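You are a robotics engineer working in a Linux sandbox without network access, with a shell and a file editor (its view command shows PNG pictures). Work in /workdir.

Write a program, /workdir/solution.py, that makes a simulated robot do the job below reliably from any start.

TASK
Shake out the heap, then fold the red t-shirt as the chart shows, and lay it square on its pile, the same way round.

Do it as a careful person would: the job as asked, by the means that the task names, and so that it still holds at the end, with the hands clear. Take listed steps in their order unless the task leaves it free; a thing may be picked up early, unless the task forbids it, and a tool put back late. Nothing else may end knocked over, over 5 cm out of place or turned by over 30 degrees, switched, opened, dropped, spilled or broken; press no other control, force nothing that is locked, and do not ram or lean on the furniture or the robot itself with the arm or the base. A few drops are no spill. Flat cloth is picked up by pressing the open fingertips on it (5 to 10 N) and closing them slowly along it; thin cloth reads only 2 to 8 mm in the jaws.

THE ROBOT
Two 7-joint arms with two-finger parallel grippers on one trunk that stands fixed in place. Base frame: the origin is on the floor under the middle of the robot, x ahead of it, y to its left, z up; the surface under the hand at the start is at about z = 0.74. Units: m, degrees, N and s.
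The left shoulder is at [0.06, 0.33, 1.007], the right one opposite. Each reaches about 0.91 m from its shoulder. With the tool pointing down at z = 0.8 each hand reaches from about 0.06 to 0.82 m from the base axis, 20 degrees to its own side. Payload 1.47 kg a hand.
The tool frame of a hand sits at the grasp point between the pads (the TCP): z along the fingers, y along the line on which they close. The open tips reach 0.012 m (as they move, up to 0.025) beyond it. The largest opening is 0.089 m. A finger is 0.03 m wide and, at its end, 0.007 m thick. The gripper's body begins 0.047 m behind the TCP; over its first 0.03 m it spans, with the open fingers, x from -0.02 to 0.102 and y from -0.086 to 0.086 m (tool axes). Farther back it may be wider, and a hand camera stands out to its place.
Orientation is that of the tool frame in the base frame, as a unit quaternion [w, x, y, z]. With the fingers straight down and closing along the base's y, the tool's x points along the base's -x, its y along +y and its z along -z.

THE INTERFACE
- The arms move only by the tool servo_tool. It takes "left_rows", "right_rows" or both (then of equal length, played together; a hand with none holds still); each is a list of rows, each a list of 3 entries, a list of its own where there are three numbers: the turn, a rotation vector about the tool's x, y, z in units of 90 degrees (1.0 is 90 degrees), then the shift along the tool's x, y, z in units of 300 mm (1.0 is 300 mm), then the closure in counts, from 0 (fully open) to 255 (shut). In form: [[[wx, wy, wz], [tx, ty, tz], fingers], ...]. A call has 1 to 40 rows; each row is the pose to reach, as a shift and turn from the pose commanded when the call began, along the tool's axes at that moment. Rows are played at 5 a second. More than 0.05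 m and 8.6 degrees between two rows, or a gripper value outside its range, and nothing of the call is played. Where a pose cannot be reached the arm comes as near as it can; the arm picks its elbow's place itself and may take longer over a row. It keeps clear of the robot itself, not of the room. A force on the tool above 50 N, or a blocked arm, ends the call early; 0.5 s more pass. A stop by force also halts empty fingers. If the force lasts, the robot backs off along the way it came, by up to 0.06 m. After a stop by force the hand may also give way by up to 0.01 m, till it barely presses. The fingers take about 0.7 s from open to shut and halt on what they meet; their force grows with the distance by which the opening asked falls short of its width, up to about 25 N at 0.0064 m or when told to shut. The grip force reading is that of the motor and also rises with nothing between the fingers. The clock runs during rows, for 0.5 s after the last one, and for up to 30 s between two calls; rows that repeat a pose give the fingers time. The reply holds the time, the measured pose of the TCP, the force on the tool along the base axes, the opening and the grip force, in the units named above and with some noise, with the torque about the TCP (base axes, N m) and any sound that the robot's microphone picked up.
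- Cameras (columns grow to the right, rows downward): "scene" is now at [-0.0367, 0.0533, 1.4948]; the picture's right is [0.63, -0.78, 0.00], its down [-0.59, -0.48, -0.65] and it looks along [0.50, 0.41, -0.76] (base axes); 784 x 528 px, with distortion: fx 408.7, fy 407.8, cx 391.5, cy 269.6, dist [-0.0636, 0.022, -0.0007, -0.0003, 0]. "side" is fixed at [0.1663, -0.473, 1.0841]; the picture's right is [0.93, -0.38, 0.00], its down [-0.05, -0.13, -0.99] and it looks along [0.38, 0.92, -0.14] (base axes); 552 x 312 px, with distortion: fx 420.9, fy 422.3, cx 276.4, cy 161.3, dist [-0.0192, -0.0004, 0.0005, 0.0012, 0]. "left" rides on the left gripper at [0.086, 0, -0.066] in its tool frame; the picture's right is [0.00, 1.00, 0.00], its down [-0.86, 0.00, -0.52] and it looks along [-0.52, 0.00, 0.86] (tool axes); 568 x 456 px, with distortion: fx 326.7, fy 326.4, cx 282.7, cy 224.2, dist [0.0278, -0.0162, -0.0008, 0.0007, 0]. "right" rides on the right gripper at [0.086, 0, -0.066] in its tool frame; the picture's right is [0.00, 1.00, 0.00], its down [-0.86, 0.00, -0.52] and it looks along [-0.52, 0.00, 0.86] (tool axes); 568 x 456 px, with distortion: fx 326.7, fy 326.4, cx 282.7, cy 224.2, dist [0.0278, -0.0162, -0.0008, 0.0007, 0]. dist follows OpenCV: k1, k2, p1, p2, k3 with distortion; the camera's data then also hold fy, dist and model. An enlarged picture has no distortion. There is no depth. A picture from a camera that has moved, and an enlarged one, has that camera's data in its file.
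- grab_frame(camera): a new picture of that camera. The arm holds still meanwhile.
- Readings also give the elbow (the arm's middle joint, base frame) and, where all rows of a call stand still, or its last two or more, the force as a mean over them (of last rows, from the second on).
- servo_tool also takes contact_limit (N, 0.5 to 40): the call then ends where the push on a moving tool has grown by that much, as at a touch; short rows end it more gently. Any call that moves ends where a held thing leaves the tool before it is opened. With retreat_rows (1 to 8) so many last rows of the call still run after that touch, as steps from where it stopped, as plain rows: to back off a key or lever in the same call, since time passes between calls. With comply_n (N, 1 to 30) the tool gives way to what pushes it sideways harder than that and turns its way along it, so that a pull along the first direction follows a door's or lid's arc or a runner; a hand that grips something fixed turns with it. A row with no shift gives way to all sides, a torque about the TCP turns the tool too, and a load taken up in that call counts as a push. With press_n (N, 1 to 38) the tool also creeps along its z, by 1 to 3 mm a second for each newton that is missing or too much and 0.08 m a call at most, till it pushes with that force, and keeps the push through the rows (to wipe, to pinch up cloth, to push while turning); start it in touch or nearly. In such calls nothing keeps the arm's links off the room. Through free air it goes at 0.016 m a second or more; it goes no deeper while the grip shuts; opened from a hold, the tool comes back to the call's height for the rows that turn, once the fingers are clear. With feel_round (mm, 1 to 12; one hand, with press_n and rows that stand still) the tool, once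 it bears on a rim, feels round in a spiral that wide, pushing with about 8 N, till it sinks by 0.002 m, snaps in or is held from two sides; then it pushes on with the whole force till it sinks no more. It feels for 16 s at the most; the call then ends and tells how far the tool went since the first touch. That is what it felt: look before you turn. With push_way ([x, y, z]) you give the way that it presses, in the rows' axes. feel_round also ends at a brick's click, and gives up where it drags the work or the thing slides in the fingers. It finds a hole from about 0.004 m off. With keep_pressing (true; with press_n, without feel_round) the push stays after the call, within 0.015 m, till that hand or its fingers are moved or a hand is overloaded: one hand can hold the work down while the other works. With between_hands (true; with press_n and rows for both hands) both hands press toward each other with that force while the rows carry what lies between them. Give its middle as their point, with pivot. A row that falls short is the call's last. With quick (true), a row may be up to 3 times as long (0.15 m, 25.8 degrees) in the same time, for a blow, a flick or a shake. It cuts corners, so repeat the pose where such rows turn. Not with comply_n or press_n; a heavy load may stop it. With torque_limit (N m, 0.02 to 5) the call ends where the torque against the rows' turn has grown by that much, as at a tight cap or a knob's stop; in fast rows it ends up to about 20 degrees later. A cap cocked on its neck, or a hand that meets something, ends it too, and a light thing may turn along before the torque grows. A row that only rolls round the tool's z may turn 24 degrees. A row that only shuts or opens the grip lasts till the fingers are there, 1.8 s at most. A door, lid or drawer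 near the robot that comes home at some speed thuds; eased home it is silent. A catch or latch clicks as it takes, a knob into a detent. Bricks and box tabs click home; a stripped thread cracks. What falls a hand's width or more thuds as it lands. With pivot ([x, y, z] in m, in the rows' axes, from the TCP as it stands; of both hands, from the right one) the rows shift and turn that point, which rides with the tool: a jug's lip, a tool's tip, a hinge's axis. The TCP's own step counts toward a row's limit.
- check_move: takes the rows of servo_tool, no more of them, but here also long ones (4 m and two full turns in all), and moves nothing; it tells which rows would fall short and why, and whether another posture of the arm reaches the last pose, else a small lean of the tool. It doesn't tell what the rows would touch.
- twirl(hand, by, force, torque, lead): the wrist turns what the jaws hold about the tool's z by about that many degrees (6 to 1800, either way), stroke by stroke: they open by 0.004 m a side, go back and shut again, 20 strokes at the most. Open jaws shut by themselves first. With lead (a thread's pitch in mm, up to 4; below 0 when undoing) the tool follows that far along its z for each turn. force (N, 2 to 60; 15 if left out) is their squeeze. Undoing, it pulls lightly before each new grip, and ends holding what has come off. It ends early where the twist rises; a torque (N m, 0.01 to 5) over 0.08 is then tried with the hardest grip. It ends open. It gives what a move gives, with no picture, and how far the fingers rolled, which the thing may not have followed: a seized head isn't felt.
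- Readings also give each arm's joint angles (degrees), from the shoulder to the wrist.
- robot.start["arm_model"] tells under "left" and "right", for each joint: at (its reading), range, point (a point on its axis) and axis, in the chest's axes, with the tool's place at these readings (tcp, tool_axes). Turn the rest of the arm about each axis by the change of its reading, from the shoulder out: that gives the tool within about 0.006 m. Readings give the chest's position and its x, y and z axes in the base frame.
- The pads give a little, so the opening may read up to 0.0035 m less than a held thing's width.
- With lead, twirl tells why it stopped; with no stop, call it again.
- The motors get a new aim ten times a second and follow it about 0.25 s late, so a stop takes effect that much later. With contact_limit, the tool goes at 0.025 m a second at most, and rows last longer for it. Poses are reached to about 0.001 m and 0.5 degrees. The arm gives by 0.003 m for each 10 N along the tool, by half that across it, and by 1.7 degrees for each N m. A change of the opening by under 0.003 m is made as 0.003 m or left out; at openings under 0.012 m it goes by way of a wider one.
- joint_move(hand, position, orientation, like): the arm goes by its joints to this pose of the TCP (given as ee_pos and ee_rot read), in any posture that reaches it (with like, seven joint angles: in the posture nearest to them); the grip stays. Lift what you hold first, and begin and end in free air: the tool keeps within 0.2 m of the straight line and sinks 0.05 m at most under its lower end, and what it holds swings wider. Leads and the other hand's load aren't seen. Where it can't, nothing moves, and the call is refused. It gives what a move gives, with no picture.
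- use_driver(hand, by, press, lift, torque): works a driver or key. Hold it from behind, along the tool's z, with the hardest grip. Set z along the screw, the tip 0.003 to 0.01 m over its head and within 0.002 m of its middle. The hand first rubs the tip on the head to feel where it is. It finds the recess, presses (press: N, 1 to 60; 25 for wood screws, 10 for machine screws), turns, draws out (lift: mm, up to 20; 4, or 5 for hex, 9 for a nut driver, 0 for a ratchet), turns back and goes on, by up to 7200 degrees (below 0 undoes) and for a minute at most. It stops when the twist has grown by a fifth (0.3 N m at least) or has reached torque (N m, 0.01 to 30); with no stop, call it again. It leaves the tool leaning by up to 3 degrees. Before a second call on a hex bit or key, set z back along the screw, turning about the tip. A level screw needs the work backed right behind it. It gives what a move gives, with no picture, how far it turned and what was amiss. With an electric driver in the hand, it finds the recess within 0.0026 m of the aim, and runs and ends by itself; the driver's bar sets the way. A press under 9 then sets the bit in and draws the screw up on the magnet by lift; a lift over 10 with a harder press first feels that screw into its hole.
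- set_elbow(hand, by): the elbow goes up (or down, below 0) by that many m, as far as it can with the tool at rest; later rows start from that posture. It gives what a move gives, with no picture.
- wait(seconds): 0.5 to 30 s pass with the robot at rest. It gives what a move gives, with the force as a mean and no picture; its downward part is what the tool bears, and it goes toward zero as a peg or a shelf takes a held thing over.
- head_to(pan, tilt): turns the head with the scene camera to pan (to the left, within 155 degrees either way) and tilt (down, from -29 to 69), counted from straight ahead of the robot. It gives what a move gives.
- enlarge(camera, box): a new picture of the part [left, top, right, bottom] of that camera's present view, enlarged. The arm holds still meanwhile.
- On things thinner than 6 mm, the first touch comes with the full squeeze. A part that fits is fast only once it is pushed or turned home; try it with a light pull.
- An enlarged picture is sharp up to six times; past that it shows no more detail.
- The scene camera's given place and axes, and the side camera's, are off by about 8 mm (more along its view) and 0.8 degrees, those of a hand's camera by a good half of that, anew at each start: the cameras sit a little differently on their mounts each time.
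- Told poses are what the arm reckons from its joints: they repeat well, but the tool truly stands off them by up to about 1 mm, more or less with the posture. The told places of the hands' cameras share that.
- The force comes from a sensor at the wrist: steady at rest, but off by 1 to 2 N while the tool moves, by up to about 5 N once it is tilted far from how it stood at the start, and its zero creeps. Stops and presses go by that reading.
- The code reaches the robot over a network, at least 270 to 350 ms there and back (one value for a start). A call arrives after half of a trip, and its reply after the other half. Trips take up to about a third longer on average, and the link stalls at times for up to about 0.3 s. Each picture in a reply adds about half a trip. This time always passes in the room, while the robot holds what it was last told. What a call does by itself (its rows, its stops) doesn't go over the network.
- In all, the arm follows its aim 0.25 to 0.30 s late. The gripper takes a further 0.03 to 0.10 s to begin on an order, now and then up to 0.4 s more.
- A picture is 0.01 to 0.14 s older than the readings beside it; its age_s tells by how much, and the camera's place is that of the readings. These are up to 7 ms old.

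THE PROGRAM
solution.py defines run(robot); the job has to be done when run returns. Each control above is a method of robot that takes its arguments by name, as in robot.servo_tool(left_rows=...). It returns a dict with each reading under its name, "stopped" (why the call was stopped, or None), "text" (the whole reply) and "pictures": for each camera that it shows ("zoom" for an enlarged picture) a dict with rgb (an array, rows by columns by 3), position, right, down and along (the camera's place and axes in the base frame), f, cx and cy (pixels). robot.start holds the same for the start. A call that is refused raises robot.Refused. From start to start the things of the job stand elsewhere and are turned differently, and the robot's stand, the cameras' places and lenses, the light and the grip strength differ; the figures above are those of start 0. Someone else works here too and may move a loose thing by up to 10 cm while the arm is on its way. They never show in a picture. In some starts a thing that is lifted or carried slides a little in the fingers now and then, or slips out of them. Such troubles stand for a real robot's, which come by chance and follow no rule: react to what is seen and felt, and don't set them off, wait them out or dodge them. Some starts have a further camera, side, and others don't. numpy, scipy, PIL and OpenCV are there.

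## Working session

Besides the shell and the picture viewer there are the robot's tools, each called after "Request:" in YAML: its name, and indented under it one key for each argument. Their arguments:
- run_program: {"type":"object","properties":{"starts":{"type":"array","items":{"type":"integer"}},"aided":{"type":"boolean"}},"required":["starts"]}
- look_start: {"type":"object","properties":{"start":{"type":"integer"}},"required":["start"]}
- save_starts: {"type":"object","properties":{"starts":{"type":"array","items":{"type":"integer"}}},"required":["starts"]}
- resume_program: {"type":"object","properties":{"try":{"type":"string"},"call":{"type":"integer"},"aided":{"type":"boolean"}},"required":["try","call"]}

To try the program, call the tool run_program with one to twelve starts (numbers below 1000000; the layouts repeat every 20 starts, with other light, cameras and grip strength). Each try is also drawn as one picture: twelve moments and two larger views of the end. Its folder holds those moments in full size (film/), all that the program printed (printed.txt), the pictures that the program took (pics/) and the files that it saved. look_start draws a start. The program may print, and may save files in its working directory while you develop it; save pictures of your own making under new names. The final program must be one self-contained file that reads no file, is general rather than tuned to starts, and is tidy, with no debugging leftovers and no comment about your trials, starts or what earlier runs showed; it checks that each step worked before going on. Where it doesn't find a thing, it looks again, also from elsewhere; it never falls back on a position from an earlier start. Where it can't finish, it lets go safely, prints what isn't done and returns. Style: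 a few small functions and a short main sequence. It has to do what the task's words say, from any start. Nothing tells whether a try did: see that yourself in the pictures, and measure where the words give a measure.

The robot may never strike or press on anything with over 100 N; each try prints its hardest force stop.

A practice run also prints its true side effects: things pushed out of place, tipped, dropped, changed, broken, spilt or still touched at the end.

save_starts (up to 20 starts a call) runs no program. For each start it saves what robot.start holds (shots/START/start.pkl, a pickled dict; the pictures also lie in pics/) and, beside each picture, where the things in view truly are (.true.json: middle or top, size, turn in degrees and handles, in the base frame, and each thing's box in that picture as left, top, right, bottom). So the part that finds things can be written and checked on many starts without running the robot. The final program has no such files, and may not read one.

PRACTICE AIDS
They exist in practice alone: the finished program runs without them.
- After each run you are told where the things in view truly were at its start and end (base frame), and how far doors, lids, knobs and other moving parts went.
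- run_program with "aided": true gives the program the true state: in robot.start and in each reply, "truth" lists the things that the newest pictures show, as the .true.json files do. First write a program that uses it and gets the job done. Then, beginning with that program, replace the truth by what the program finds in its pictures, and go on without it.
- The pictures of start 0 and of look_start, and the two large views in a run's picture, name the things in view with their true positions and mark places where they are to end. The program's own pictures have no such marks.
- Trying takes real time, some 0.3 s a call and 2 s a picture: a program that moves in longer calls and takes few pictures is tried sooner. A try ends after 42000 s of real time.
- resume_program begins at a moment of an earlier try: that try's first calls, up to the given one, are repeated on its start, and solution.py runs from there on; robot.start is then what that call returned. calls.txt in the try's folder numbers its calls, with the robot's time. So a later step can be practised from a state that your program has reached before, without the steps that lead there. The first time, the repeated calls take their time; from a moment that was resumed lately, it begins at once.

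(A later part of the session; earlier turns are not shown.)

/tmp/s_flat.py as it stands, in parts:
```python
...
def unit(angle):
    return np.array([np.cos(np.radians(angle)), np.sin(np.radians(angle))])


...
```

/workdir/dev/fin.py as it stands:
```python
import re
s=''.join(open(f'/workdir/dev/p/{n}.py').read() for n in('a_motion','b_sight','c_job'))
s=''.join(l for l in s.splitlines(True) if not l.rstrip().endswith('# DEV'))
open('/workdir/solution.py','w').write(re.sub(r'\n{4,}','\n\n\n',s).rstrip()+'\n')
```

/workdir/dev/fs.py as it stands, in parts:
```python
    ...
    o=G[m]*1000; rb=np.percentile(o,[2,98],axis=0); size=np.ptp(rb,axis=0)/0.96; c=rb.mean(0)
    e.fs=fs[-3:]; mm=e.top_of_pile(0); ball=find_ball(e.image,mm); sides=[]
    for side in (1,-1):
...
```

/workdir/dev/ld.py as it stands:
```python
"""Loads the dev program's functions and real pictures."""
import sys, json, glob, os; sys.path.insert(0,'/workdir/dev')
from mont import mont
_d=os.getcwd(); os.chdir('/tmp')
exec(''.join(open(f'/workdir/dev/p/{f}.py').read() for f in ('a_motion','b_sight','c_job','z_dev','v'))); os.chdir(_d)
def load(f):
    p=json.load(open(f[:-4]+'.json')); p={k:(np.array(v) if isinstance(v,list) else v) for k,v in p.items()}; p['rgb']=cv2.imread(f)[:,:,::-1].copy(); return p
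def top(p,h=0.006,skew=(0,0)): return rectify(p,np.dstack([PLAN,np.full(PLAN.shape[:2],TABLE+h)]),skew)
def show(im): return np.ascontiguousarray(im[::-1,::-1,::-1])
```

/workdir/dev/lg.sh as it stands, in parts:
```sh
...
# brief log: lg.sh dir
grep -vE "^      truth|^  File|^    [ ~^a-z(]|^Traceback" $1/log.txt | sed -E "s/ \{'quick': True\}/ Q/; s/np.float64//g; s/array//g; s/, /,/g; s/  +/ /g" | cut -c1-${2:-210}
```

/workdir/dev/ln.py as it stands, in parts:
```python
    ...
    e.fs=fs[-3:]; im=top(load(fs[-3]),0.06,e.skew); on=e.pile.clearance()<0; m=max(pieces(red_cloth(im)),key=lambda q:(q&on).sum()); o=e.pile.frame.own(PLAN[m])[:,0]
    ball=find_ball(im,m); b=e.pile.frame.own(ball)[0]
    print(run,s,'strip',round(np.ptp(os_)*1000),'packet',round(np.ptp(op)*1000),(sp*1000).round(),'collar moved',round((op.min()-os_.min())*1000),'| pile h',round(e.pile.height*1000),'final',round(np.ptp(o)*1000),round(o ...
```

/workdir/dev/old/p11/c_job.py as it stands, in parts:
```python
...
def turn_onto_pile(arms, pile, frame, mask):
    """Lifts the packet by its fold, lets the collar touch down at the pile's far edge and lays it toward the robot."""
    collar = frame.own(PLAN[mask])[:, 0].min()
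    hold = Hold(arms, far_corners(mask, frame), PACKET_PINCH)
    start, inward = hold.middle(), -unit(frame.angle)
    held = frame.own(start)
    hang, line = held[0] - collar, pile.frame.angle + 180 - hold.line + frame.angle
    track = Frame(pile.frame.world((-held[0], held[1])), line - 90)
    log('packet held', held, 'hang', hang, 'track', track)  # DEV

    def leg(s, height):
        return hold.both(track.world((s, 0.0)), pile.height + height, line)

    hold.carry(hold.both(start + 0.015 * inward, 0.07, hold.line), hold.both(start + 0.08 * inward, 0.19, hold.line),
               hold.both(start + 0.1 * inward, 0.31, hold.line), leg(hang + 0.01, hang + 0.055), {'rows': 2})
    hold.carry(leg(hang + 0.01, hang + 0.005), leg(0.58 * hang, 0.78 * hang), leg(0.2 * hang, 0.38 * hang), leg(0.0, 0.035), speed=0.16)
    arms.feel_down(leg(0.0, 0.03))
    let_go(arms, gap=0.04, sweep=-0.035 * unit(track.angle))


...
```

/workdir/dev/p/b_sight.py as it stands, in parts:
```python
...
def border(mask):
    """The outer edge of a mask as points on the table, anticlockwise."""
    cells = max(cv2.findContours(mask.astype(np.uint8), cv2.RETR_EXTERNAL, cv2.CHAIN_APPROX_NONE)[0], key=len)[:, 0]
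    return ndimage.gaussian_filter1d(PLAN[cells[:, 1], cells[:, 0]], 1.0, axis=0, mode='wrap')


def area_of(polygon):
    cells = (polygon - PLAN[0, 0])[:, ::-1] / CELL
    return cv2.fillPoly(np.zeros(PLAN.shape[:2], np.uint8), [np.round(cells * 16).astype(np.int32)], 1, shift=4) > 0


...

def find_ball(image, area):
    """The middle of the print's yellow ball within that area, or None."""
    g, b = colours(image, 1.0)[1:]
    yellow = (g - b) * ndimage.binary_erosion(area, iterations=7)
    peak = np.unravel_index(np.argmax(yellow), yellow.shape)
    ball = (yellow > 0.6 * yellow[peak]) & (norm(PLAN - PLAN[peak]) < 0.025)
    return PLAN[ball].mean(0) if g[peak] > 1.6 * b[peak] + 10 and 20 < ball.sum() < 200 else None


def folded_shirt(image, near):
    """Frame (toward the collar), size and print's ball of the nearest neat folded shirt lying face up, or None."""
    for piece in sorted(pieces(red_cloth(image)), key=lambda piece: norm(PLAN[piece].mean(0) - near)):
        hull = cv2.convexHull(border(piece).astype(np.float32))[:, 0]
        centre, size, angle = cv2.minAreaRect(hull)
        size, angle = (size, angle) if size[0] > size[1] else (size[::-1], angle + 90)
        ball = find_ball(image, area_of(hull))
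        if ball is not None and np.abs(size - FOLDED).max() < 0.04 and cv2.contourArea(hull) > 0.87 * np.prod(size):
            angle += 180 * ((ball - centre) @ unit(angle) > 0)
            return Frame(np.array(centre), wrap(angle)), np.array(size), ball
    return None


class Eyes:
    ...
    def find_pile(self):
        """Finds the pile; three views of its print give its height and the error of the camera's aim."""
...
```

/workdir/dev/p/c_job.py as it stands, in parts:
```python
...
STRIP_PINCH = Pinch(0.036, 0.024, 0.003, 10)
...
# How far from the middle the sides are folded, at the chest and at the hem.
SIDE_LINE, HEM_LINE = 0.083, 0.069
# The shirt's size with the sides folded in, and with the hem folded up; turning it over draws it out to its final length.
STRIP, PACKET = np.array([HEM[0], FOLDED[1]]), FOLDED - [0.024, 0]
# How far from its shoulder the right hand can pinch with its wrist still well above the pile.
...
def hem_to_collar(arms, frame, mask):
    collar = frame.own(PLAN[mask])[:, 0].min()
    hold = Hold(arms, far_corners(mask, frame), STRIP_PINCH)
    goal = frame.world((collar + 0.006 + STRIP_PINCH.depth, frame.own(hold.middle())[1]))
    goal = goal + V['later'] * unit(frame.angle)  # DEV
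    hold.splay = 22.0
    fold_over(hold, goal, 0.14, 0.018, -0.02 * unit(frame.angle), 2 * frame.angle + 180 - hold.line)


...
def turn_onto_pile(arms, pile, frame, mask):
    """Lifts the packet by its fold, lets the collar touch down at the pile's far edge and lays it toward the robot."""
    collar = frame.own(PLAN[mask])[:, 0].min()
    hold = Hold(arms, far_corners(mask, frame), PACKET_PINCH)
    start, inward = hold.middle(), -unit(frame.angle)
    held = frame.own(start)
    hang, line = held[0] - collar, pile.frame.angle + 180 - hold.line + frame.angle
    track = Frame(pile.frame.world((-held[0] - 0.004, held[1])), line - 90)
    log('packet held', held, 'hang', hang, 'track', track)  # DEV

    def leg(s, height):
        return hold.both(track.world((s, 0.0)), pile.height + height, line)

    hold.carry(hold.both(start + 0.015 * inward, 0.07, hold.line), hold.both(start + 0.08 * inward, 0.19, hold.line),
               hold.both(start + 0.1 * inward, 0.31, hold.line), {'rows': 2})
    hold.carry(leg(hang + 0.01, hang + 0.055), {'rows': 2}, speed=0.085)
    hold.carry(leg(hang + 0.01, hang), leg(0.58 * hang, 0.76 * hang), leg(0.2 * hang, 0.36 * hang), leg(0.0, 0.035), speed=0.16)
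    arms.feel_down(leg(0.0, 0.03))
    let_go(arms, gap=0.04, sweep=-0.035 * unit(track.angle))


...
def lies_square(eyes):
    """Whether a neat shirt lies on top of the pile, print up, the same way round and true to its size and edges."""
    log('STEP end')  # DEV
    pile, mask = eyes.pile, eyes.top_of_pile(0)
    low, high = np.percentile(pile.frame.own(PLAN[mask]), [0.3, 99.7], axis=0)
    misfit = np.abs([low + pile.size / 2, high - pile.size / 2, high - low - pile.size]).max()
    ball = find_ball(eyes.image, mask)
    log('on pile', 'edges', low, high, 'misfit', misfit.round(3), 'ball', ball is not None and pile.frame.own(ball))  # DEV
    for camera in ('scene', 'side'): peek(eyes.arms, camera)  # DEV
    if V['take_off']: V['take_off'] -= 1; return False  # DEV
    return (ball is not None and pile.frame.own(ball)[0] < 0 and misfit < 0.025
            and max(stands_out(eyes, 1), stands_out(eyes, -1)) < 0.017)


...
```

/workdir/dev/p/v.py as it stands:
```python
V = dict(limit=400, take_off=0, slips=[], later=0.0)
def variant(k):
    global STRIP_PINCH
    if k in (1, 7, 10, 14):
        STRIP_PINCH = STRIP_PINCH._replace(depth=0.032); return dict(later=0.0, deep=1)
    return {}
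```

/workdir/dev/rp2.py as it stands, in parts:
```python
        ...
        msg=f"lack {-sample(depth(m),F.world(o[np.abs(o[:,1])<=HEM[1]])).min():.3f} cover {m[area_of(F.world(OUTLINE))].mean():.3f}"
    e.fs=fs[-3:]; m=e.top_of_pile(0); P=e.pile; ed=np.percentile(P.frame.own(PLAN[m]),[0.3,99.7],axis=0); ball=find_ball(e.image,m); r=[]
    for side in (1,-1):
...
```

View /workdir/dev/m1.png

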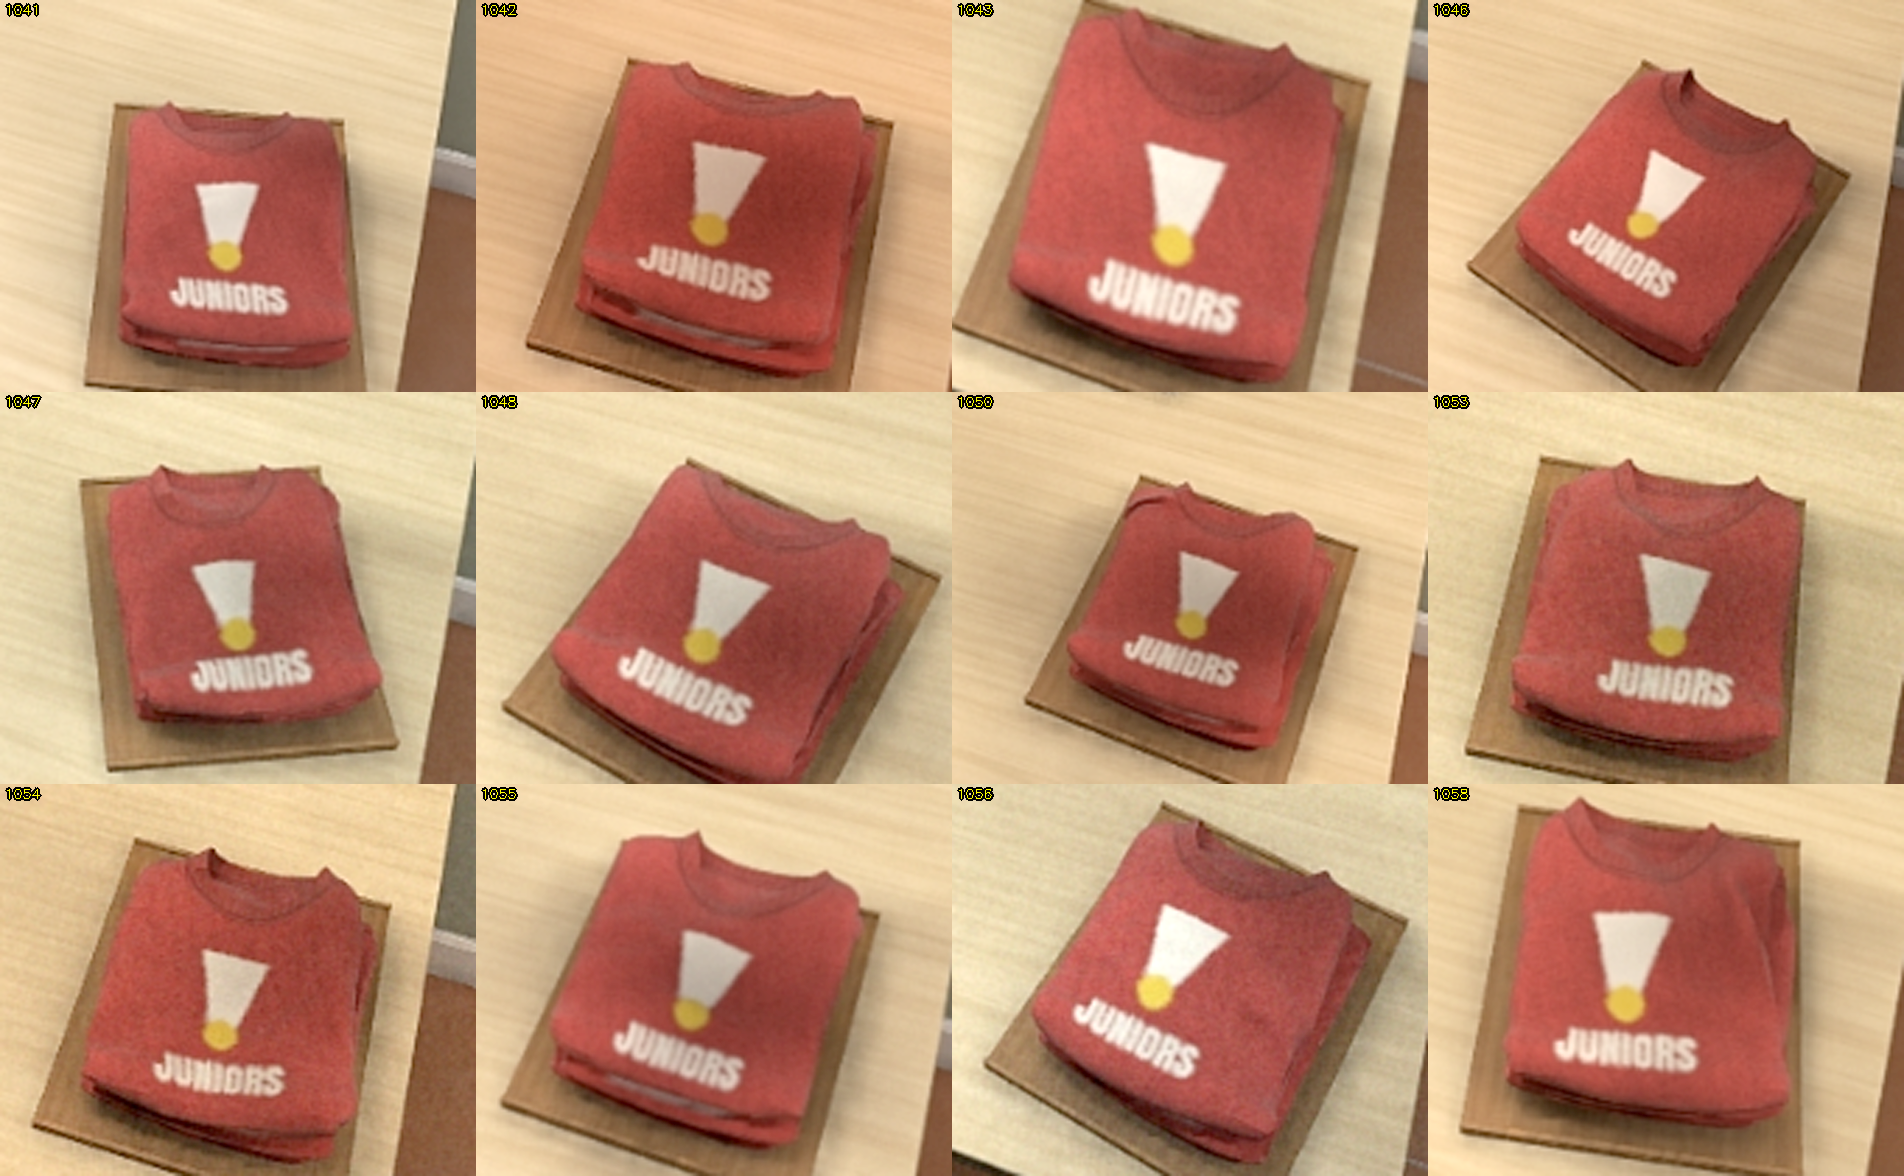

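View /workdir/dev/m2.png

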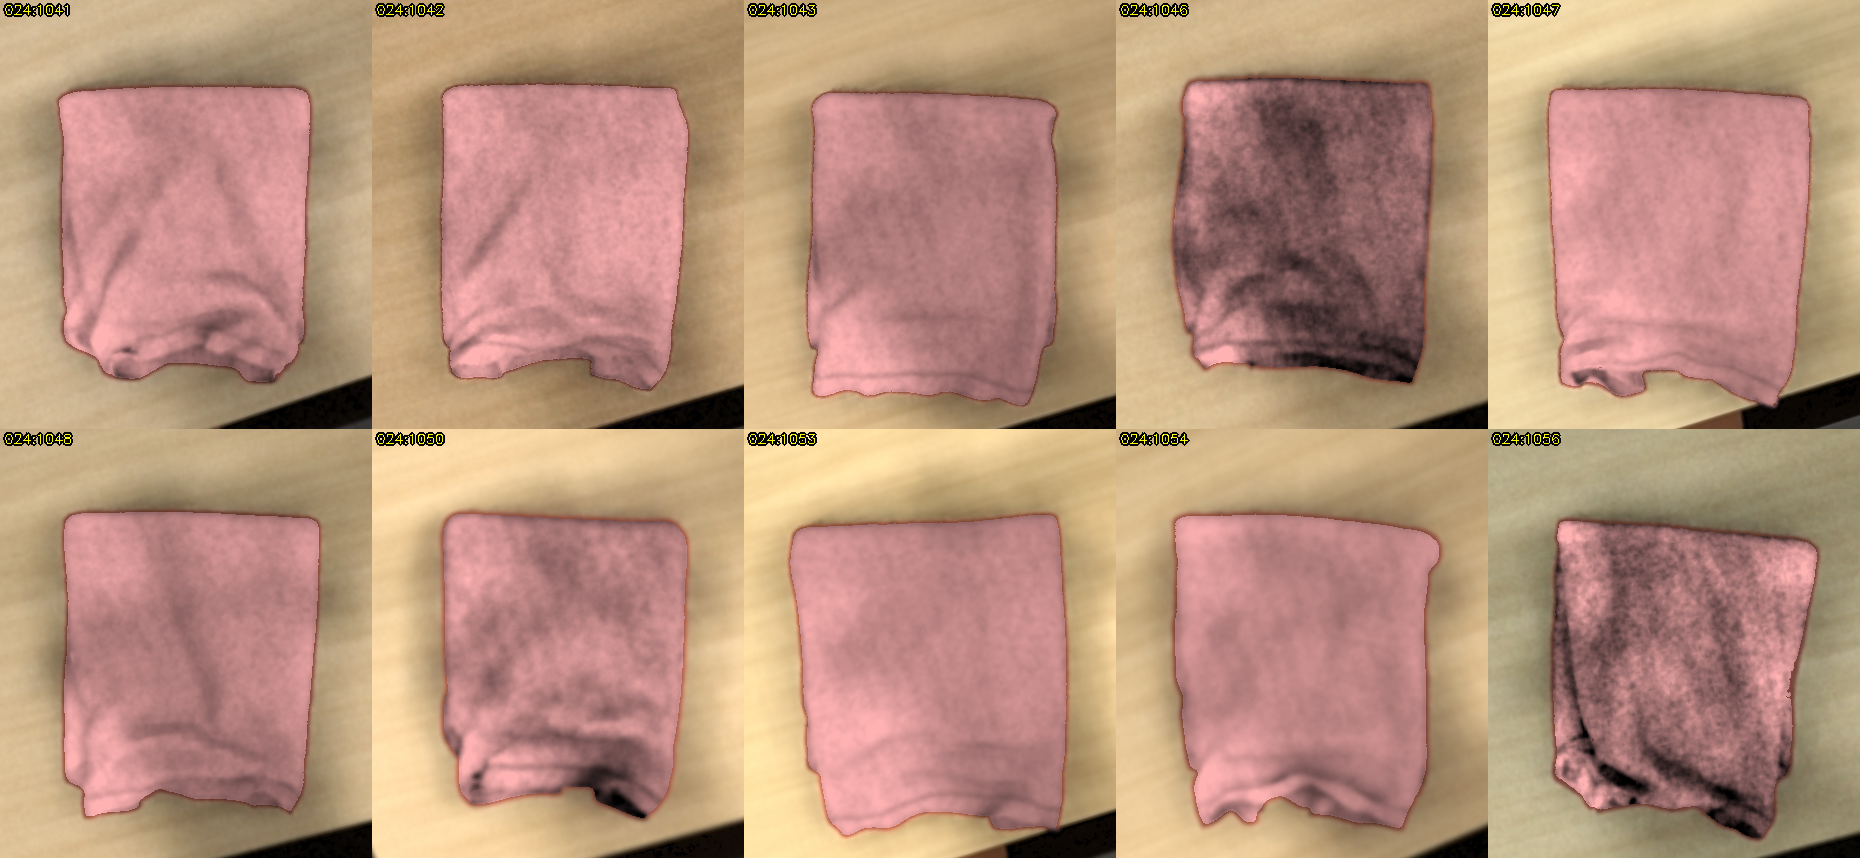

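```bash
cd /workdir; python3 - <<'E'
def rep(old,new,n=1):
    global s
    assert s.count(old)==n,(old,s.count(old)); s=s.replace(old,new)
p='/workdir/dev/p/c_job.py'; s=open(p).read()
rep("SIDE_LINE, HEM_LINE = 0.083, 0.069","SIDE_LINE, HEM_LINE = 0.085, 0.07")
rep("FOLDED - [0.024, 0]","FOLDED - [0.015, 0]")
rep("collar + 0.006 + STRIP_PINCH.depth","collar + 0.018 + STRIP_PINCH.depth")
rep("    goal = goal + V['later'] * unit(frame.angle)  # DEV\n","")
rep("(-held[0] - 0.004, held[1])","(-held[0], held[1])")
rep("ball = find_ball(eyes.image, mask)","ball = find_ball(eyes.image, hull_of(mask))")
open(p,'w').write(s)
p='/workdir/dev/p/b_sight.py'; s=open(p).read()
rep('''def area_of(polygon):''','''def hull_of(mask):
    return cv2.convexHull(border(mask).astype(np.float32))[:, 0]


def area_of(polygon):''')
rep("hull = cv2.convexHull(border(piece).astype(np.float32))[:, 0]","hull = hull_of(piece)")
rep('''def find_ball(image, area):
    """The middle of the print's yellow ball within that area, or None."""''','''def find_ball(image, hull):
    """The middle of the print's yellow ball within that hull, or None."""''')
rep("ndimage.binary_erosion(area, iterations=7)","ndimage.binary_erosion(area_of(hull), iterations=7)")
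rep("find_ball(image, area_of(hull))","find_ball(image, hull)")
open(p,'w').write(s)
E
cp dev/old/p10/v.py dev/p/v.py; sed -i 's/find_ball(e.image,mm)/find_ball(e.image,hull_of(mm))/' dev/fs.py; sed -i 's/find_ball(e.image,m)/find_ball(e.image,hull_of(m))/' dev/rp2.py; sed -i 's/find_ball(im,m)/find_ball(im,hull_of(m))/' dev/ln.py dev/sc.py
cat > dev/fc.py <<'E'
"""fc.py runs: replays the whole final check on saved pictures."""
import sys; sys.path.insert(0,'/workdir/dev')
from ld import *
import ld
class E(Eyes):
    def __init__(s,fs): s.skew,s.pile,s.image,s.fs,s.arms=(0.0,0.0),None,None,list(fs),None
    def picture(s,view): return load(s.fs.pop(0) if len(s.fs)>1 else s.fs[0])
ld.peek=lambda *a:None; L=[]; ld.log=lambda *a:L.append(a)
for run in sys.argv[1:]:
  for d in sorted(glob.glob(f'runs/{run}_start*'),key=lambda d:int(d.split('start')[1])):
    s=int(d.split('start')[1]); fs=sorted(glob.glob(d+'/pics/*_left.png')); n=1 if (run,s) in (('024',1055),('024',1058)) else 3
    e=E(fs[-4-n:-1-n]); e.find_pile(); e.fs=fs[-n:]; L.clear(); ok=lies_square(e); print(run,s,ok,*[a[5:] for a in L if a[0]=='on pile'])
E
python3 dev/fc.py 019 023 024 | sed 's/np.float64//g; s/array//'
```

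```text
019 200 True ((0.011), 'ball', ([-0.045,  0.014]))
019 201 True ((0.012), 'ball', ([-0.033,  0.003]))
019 202 True ((0.01), 'ball', ([-0.037,  0.008]))
019 203 True ((0.02), 'ball', ([-0.035,  0.001]))
019 204 True ((0.016), 'ball', ([-0.041, -0.003]))
019 205 True ((0.013), 'ball', ([-0.037, -0.002]))
019 206 False ((0.029), 'ball', ([-0.044,  0.006]))
019 207 False ((0.035), 'ball', ([-0.038,  0.016]))
019 208 True ((0.02), 'ball', ([-0.036,  0.   ]))
019 209 True ((0.023), 'ball', ([-0.032,  0.002]))
019 210 True ((0.02), 'ball', ([-0.043,  0.002]))
019 211 True ((0.014), 'ball', ([-0.031,  0.013]))
023 212 True ((0.01), 'ball', ([-0.045,  0.004]))
023 213 True ((0.016), 'ball', ([-0.041, -0.005]))
023 214 True ((0.014), 'ball', ([-0.038, -0.002]))
023 215 True ((0.014), 'ball', ([-0.04 ,  0.002]))
023 216 True ((0.016), 'ball', ([-0.039, -0.005]))
023 217 True ((0.017), 'ball', ([-0.037,  0.011]))
023 218 True ((0.014), 'ball', ([-0.032,  0.018]))
023 219 True ((0.017), 'ball', ([-0.044, -0.006]))
023 220 True ((0.009), 'ball', ([-0.049,  0.013]))
023 221 False ((0.031), 'ball', ([-0.04 ,  0.004]))
023 222 True ((0.016), 'ball', ([-0.036,  0.004]))
023 223 True ((0.015), 'ball', ([-0.039,  0.015]))
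024 1041 True ((0.005), 'ball', ([-0.053,  0.013]))
024 1042 True ((0.005), 'ball', ([-0.048,  0.011]))
024 1043 True ((0.008), 'ball', ([-0.066, -0.005]))
024 1046 True ((0.008), 'ball', ([-0.049,  0.   ]))
024 1047 True ((0.01), 'ball', ([-0.069,  0.017]))
024 1048 True ((0.007), 'ball', ([-0.058,  0.005]))
024 1050 True ((0.005), 'ball', ([-0.055,  0.003]))
024 1053 True ((0.011), 'ball', ([-0.064, -0.009]))
024 1054 True ((0.008), 'ball', ([-0.059,  0.002]))
024 1055 True ((0.01), 'ball', ([-0.06 ,  0.003]))
024 1056 True ((0.005), 'ball', ([-0.058,  0.023]))
024 1058 True ((0.012), 'ball', ([-0.065,  0.02 ]))
```

```bash
cd /workdir; python3 dev/fin.py; cp solution.py dev/old/final3.py; mkdir -p dev/old/p12; cp dev/p/*.py dev/old/p12/; diff dev/old/final2.py solution.py; python3 -c "import solution; print('ok')"; python3 -m pyflakes solution.py 2>&1 | head; grep -n "DEV\|log(\|V\[" solution.py; rm -rf __pycache__
```

```text
239a240,243
> def hull_of(mask):
>     return cv2.convexHull(border(mask).astype(np.float32))[:, 0]
> 
> 
334,335c338,339
< def find_ball(image, area):
<     """The middle of the print's yellow ball within that area, or None."""
---
> def find_ball(image, hull):
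>     """The middle of the print's yellow ball within that hull, or None."""
337c341
<     yellow = (g - b) * ndimage.binary_erosion(area, iterations=7)
---
>     yellow = (g - b) * ndimage.binary_erosion(area_of(hull), iterations=7)
346c350
<         hull = cv2.convexHull(border(piece).astype(np.float32))[:, 0]
---
>         hull = hull_of(piece)
349c353
<         ball = find_ball(image, area_of(hull))
---
>         ball = find_ball(image, hull)
418c422
<         self.image = self.plan(self.picture(view), self.pile.height + 0.025)
---
>         self.image = self.plan(self.picture(view), self.pile.height + 0.014)
751,752c755,757
< SIDE_LINE, HEM_LINE = 0.086, 0.071
< STRIP = np.array([HEM[0], FOLDED[1]])
---
> SIDE_LINE, HEM_LINE = 0.085, 0.07
> # The shirt's size with the sides folded in, and with the hem folded up; turning it over draws it out to its final length.
> STRIP, PACKET = np.array([HEM[0], FOLDED[1]]), FOLDED - [0.015, 0]
836c841
<     goal = frame.world((collar + 0.036 + STRIP_PINCH.depth, frame.own(hold.middle())[1]))
---
>     goal = frame.world((collar + 0.018 + STRIP_PINCH.depth, frame.own(hold.middle())[1]))
853c858
<         if folded_frame(mask, angle, FOLDED):
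---
>         if folded_frame(mask, angle, PACKET):
885c890
<         frame = folded_frame(mask, angle, FOLDED)
---
>         frame = folded_frame(mask, angle, PACKET)
901c906
<     """Whether a neat shirt lies on top of the pile, print up, the same way round and true to its edges."""
---
>     """Whether a neat shirt lies on top of the pile, print up, the same way round and true to its size and edges."""
903,905c908,911
<     edges = np.percentile(pile.frame.own(PLAN[mask]), [0.3, 99.7], axis=0)
<     ball = find_ball(eyes.image, mask)
<     return (ball is not None and pile.frame.own(ball)[0] < 0 and np.abs(np.abs(edges) - pile.size / 2).max() < 0.023
---
>     low, high = np.percentile(pile.frame.own(PLAN[mask]), [0.3, 99.7], axis=0)
>     misfit = np.abs([low + pile.size / 2, high - pile.size / 2, high - low - pile.size]).max()
>     ball = find_ball(eyes.image, hull_of(mask))
>     return (ball is not None and pile.frame.own(ball)[0] < 0 and misfit < 0.025
ok
python3.13: No module named pyflakes
```

Request:
run_program:
  starts: [300,301,302,303,304,305,306,307,308,309,310,311]

```text
start 300: the program ran to its end; ended at 256 s after 116 calls; force stops 0; side effects: none; picture: runs/025_start300/film.png
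truly, at the start (base frame, m): red t-shirt middle [0.443, 0.434, 0.772], its own corners (two of the hem, then the upper outer ends) [[0.364, 0.43, 0.741], [0.436, 0.439, 0.741], [0.492, 0.336, 0.741], [0.388, 0.511, 0.741]], the middle of its top edge [0.527, 0.412, 0.745], 20% lying open; folded red t-shirt middle [0.465, 0.06, 0.779], turned -86.0 degrees; folded red t-shirt middle [0.477, 0.067, 0.758], turned -89.0 degrees; shirt board middle [0.47, 0.065, 0.746], turned -87.0 degrees
truly, at the end (base frame, m): red t-shirt middle [0.463, 0.058, 0.804], its own corners (two of the hem, then the upper outer ends) [[0.534, 0.099, 0.792], [0.537, 0.007, 0.799], [0.493, 0.065, 0.803], [0.479, 0.099, 0.809]], the middle of its top edge [0.585, 0.056, 0.788], 29% lying open; folded red t-shirt middle [0.465, 0.06, 0.779], turned -86.0 degrees

start 301: the program ran to its end; ended at 218 s after 112 calls; force stops 0; side effects: none; picture: runs/025_start301/film.png
truly, at the start (base frame, m): red t-shirt middle [0.443, 0.434, 0.772], its own corners (two of the hem, then the upper outer ends) [[0.364, 0.43, 0.741], [0.436, 0.439, 0.741], [0.492, 0.336, 0.741], [0.388, 0.511, 0.741]], the middle of its top edge [0.527, 0.412, 0.745], 20% lying open; folded red t-shirt middle [0.392, 0.055, 0.779], turned -74.0 degrees; folded red t-shirt middle [0.402, 0.066, 0.758], turned -77.0 degrees; shirt board middle [0.396, 0.06, 0.746], turned -75.0 degrees
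truly, at the end (base frame, m): red t-shirt middle [0.382, 0.06, 0.805], its own corners (two of the hem, then the upper outer ends) [[0.454, 0.104, 0.808], [0.481, 0.043, 0.8], [0.377, 0.086, 0.804], [0.427, 0.054, 0.821]], the middle of its top edge [0.492, 0.095, 0.791], 26% lying open; folded red t-shirt middle [0.392, 0.055, 0.779], turned -74.0 degrees

start 302: the program ran to its end; ended at 206 s after 100 calls; force stops 0; side effects: none; picture: runs/025_start302/film.png
truly, at the start (base frame, m): red t-shirt middle [0.443, 0.434, 0.772], its own corners (two of the hem, then the upper outer ends) [[0.364, 0.43, 0.741], [0.436, 0.439, 0.741], [0.492, 0.336, 0.741], [0.388, 0.511, 0.741]], the middle of its top edge [0.527, 0.412, 0.745], 20% lying open; folded red t-shirt middle [0.457, 0.074, 0.779], turned -86.0 degrees; folded red t-shirt middle [0.469, 0.08, 0.758], turned -89.0 degrees; shirt board middle [0.461, 0.079, 0.746], turned -88.0 degrees
truly, at the end (base frame, m): red t-shirt middle [0.454, 0.083, 0.803], its own corners (two of the hem, then the upper outer ends) [[0.522, 0.145, 0.793], [0.547, 0.016, 0.797], [0.485, 0.123, 0.812], [0.503, 0.058, 0.801]], the middle of its top edge [0.569, 0.087, 0.79], 27% lying open; folded red t-shirt middle [0.457, 0.074, 0.779], turned -86.0 degrees

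start 303: the program ran to its end; ended at 288 s after 134 calls; force stops 0; side effects: none; picture: runs/025_start303/film.png
truly, at the start (base frame, m): red t-shirt middle [0.437, 0.416, 0.772], its own corners (two of the hem, then the upper outer ends) [[0.516, 0.421, 0.741], [0.444, 0.412, 0.741], [0.387, 0.514, 0.741], [0.492, 0.339, 0.741]], the middle of its top edge [0.353, 0.438, 0.745], 20% lying open; folded red t-shirt middle [0.352, 0.03, 0.779], turned -89.0 degrees; folded red t-shirt middle [0.362, 0.034, 0.758], turned -92.0 degrees; shirt board middle [0.358, 0.035, 0.746], turned -90.0 degrees
truly, at the end (base frame, m): red t-shirt middle [0.352, 0.032, 0.803], its own corners (two of the hem, then the upper outer ends) [[0.426, 0.073, 0.799], [0.424, -0.031, 0.805], [0.394, 0.053, 0.795], [0.392, 0.005, 0.802]], the middle of its top edge [0.472, 0.025, 0.785], 29% lying open; folded red t-shirt middle [0.352, 0.03, 0.779], turned -89.0 degrees

start 304: the program ran to its end; ended at 272 s after 136 calls; force stops 0; side effects: none; picture: runs/025_start304/film.png
truly, at the start (base frame, m): red t-shirt middle [0.437, 0.416, 0.772], its own corners (two of the hem, then the upper outer ends) [[0.516, 0.421, 0.741], [0.444, 0.412, 0.741], [0.387, 0.514, 0.741], [0.492, 0.339, 0.741]], the middle of its top edge [0.353, 0.438, 0.745], 20% lying open; folded red t-shirt middle [0.466, 0.053, 0.779], turned -91.0 degrees; folded red t-shirt middle [0.476, 0.054, 0.758], turned -94.0 degrees; shirt board middle [0.471, 0.057, 0.746], turned -92.0 degrees
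truly, at the end (base frame, m): red t-shirt middle [0.461, 0.058, 0.803], its own corners (two of the hem, then the upper outer ends) [[0.548, 0.097, 0.795], [0.532, -0.005, 0.802], [0.462, 0.091, 0.805], [0.499, 0.04, 0.807]], the middle of its top edge [0.58, 0.037, 0.79], 29% lying open; folded red t-shirt middle [0.466, 0.053, 0.779], turned -91.0 degrees

start 305: the program ran to its end; ended at 271 s after 130 calls; force stops 0; side effects: none; picture: runs/025_start305/film.png
truly, at the start (base frame, m): red t-shirt middle [0.443, 0.434, 0.772], its own corners (two of the hem, then the upper outer ends) [[0.364, 0.43, 0.741], [0.436, 0.439, 0.741], [0.492, 0.336, 0.741], [0.388, 0.511, 0.741]], the middle of its top edge [0.527, 0.412, 0.745], 20% lying open; folded red t-shirt middle [0.455, 0.039, 0.779], turned -94.0 degrees; folded red t-shirt middle [0.465, 0.039, 0.758], turned -97.0 degrees; shirt board middle [0.46, 0.044, 0.746], turned -95.0 degrees
truly, at the end (base frame, m): red t-shirt middle [0.453, 0.042, 0.803], its own corners (two of the hem, then the upper outer ends) [[0.539, 0.058, 0.803], [0.516, -0.011, 0.799], [0.484, 0.008, 0.799], [0.508, 0.053, 0.818]], the middle of its top edge [0.579, 0.028, 0.787], 29% lying open; folded red t-shirt middle [0.455, 0.039, 0.779], turned -94.0 degrees

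start 306: the program ran to its end; ended at 295 s after 145 calls; force stops 0; side effects: none; picture: runs/025_start306/film.png
truly, at the start (base frame, m): red t-shirt middle [0.437, 0.416, 0.772], its own corners (two of the hem, then the upper outer ends) [[0.516, 0.42, 0.741], [0.444, 0.411, 0.741], [0.388, 0.514, 0.741], [0.492, 0.339, 0.741]], the middle of its top edge [0.353, 0.438, 0.745], 20% lying open; folded red t-shirt middle [0.403, 0.077, 0.779], turned -106.0 degrees; folded red t-shirt middle [0.413, 0.078, 0.758], turned -108.0 degrees; shirt board middle [0.41, 0.08, 0.746], turned -107.0 degrees
truly, at the end (base frame, m): red t-shirt middle [0.394, 0.079, 0.803], its own corners (two of the hem, then the upper outer ends) [[0.492, 0.113, 0.793], [0.472, 0.02, 0.797], [0.445, 0.094, 0.796], [0.415, 0.043, 0.816]], the middle of its top edge [0.511, 0.037, 0.79], 28% lying open; folded red t-shirt middle [0.403, 0.077, 0.779], turned -106.0 degrees

start 307: the program ran to its end; ended at 238 s after 119 calls; force stops 0; side effects: none; picture: runs/025_start307/film.png
truly, at the start (base frame, m): red t-shirt middle [0.443, 0.434, 0.772], its own corners (two of the hem, then the upper outer ends) [[0.364, 0.43, 0.741], [0.436, 0.439, 0.741], [0.492, 0.336, 0.741], [0.388, 0.511, 0.741]], the middle of its top edge [0.527, 0.412, 0.745], 20% lying open; folded red t-shirt middle [0.456, 0.071, 0.779], turned -63.0 degrees; folded red t-shirt middle [0.463, 0.076, 0.758], turned -66.0 degrees; shirt board middle [0.458, 0.077, 0.746], turned -65.0 degrees
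truly, at the end (base frame, m): red t-shirt middle [0.452, 0.071, 0.804], its own corners (two of the hem, then the upper outer ends) [[0.51, 0.14, 0.796], [0.537, 0.073, 0.802], [0.452, 0.121, 0.804], [0.502, 0.056, 0.816]], the middle of its top edge [0.561, 0.116, 0.789], 28% lying open; folded red t-shirt middle [0.456, 0.071, 0.779], turned -63.0 degrees

start 308: the program ran to its end; ended at 268 s after 128 calls; force stops 0; side effects: none; picture: runs/025_start308/film.png
truly, at the start (base frame, m): red t-shirt middle [0.437, 0.416, 0.772], its own corners (two of the hem, then the upper outer ends) [[0.516, 0.421, 0.741], [0.444, 0.412, 0.741], [0.387, 0.514, 0.741], [0.492, 0.339, 0.741]], the middle of its top edge [0.353, 0.438, 0.745], 20% lying open; folded red t-shirt middle [0.482, 0.078, 0.779], turned -101.0 degrees; folded red t-shirt middle [0.491, 0.076, 0.758], turned -104.0 degrees; shirt board middle [0.488, 0.081, 0.746], turned -102.0 degrees
truly, at the end (base frame, m): red t-shirt middle [0.472, 0.079, 0.805], its own corners (two of the hem, then the upper outer ends) [[0.541, 0.097, 0.795], [0.542, 0.021, 0.791], [0.509, 0.112, 0.815], [0.506, 0.056, 0.819]], the middle of its top edge [0.583, 0.049, 0.791], 26% lying open; folded red t-shirt middle [0.482, 0.078, 0.779], turned -101.0 degrees

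start 309: the program ran to its end; ended at 219 s after 109 calls; force stops 0; side effects: none; picture: runs/025_start309/film.png
truly, at the start (base frame, m): red t-shirt middle [0.443, 0.434, 0.772], its own corners (two of the hem, then the upper outer ends) [[0.364, 0.43, 0.741], [0.436, 0.439, 0.741], [0.492, 0.336, 0.741], [0.388, 0.511, 0.741]], the middle of its top edge [0.527, 0.412, 0.745], 20% lying open; folded red t-shirt middle [0.391, 0.067, 0.779], turned -83.0 degrees; folded red t-shirt middle [0.402, 0.077, 0.758], turned -85.0 degrees; shirt board middle [0.395, 0.072, 0.746], turned -84.0 degrees
truly, at the end (base frame, m): red t-shirt middle [0.384, 0.07, 0.805], its own corners (two of the hem, then the upper outer ends) [[0.469, 0.114, 0.792], [0.459, 0.047, 0.808], [0.39, 0.076, 0.8], [0.412, 0.098, 0.812]], the middle of its top edge [0.499, 0.083, 0.791], 27% lying open; folded red t-shirt middle [0.391, 0.067, 0.779], turned -83.0 degrees

start 310: the program ran to its end; ended at 276 s after 132 calls; force stops 0; side effects: none; picture: runs/025_start310/film.png
truly, at the start (base frame, m): red t-shirt middle [0.437, 0.416, 0.772], its own corners (two of the hem, then the upper outer ends) [[0.516, 0.421, 0.741], [0.444, 0.412, 0.741], [0.387, 0.514, 0.741], [0.492, 0.339, 0.741]], the middle of its top edge [0.353, 0.438, 0.745], 20% lying open; folded red t-shirt middle [0.474, 0.077, 0.779], turned -92.0 degrees; folded red t-shirt middle [0.484, 0.077, 0.758], turned -95.0 degrees; shirt board middle [0.48, 0.081, 0.746], turned -94.0 degrees
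truly, at the end (base frame, m): red t-shirt middle [0.47, 0.075, 0.802], its own corners (two of the hem, then the upper outer ends) [[0.555, 0.125, 0.796], [0.557, 0.03, 0.795], [0.523, 0.114, 0.796], [0.488, 0.031, 0.811]], the middle of its top edge [0.587, 0.063, 0.79], 28% lying open; folded red t-shirt middle [0.474, 0.077, 0.779], turned -92.0 degrees

start 311: the program ran to its end; ended at 223 s after 112 calls; force stops 0; side effects: none; picture: runs/025_start311/film.png
truly, at the start (base frame, m): red t-shirt middle [0.443, 0.434, 0.772], its own corners (two of the hem, then the upper outer ends) [[0.364, 0.43, 0.741], [0.436, 0.439, 0.741], [0.492, 0.336, 0.741], [0.388, 0.511, 0.741]], the middle of its top edge [0.527, 0.412, 0.745], 20% lying open; folded red t-shirt middle [0.381, 0.058, 0.779], turned -99.0 degrees; folded red t-shirt middle [0.39, 0.055, 0.758], turned -102.0 degrees; shirt board middle [0.386, 0.062, 0.746], turned -101.0 degrees
truly, at the end (base frame, m): red t-shirt middle [0.368, 0.069, 0.804], its own corners (two of the hem, then the upper outer ends) [[0.436, 0.093, 0.791], [0.431, -0.033, 0.807], [0.394, 0.089, 0.802], [0.396, 0.039, 0.801]], the middle of its top edge [0.494, 0.051, 0.791], 30% lying open; folded red t-shirt middle [0.381, 0.059, 0.779], turned -100.0 degrees
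```

```bash
cd /workdir; cat runs/025_start*/printed.txt; python3 dev/fs.py 025 dev/m1.png; python3 dev/fc.py 025 | sed 's/np.float64//g; s/array//'
```

```text
300 h 34 pile [217. 179.] | full [235. 201.] body [224. 189.] off [ 5. -4.] | fold -109.0 collar 125.0 L 93/92/91 R 104/101/98 | ball [-41.  -3.]
301 h 41 pile [219. 180.] | full [229. 187.] body [218. 181.] off [-1.  4.] | fold -112.0 collar 118.0 L 94/91/89 R 94/90/88 | ball [-50.  15.]
302 h 40 pile [220. 181.] | full [231. 196.] body [221. 188.] off [3. 6.] | fold -110.0 collar 121.0 L 101/96/94 R 92/90/88 | ball [-39.   9.]
303 h 46 pile [217. 178.] | full [238. 199.] body [224. 187.] off [4. 0.] | fold -111.0 collar 127.0 L 99/93/91 R 99/92/91 | ball [-32.   9.]
304 h 44 pile [222. 182.] | full [240. 197.] body [226. 187.] off [2. 2.] | fold -113.0 collar 127.0 L 101/94/92 R 96/93/89 | ball [-44.   3.]
305 h 44 pile [220. 181.] | full [248. 203.] body [235. 186.] off [6. 3.] | fold -113.0 collar 135.0 L 105/93/92 R 101/92/88 | ball [-37.   1.]
306 h 46 pile [217. 179.] | full [235. 189.] body [226. 179.] off [-1. -3.] | fold -116.0 collar 119.0 L 93/92/92 R 101/91/89 | ball [-50. -11.]
307 h 41 pile [222. 181.] | full [240. 192.] body [226. 188.] off [4. 3.] | fold -113.0 collar 127.0 L 94/93/92 R 93/90/89 | ball [-39.  -5.]
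308 h 28 pile [218. 181.] | full [226. 185.] body [216. 178.] off [-3. -2.] | fold -114.0 collar 112.0 L 94/93/92 R 96/91/89 | ball [-48.  -6.]
309 h 43 pile [219. 181.] | full [230. 193.] body [220. 186.] off [-1.  2.] | fold -113.0 collar 118.0 L 95/92/91 R 94/90/87 | ball [-51.  10.]
310 h 40 pile [220. 181.] | full [235. 197.] body [224. 187.] off [ 2. -3.] | fold -112.0 collar 124.0 L 94/92/91 R 103/97/92 | ball [-43.  -4.]
311 h 54 pile [218. 180.] | full [246. 201.] body [231. 194.] off [-4.  3.] | fold -124.0 collar 122.0 L 101/99/96 R 100/96/94 | ball [-45.  19.]
025 300 True ((0.014), 'ball', ([-0.041, -0.003]))
025 301 True ((0.005), 'ball', ([-0.05 ,  0.015]))
025 302 True ((0.011), 'ball', ([-0.039,  0.009]))
025 303 True ((0.012), 'ball', ([-0.032,  0.009]))
025 304 True ((0.009), 'ball', ([-0.044,  0.003]))
025 305 True ((0.016), 'ball', ([-0.037,  0.001]))
025 306 True ((0.01), 'ball', ([-0.05 , -0.011]))
025 307 True ((0.009), 'ball', ([-0.039, -0.005]))
025 308 True ((0.003), 'ball', ([-0.048, -0.006]))
025 309 True ((0.007), 'ball', ([-0.051,  0.01 ]))
025 310 True ((0.01), 'ball', ([-0.043, -0.004]))
025 311 True ((0.016), 'ball', ([-0.045,  0.019]))
```

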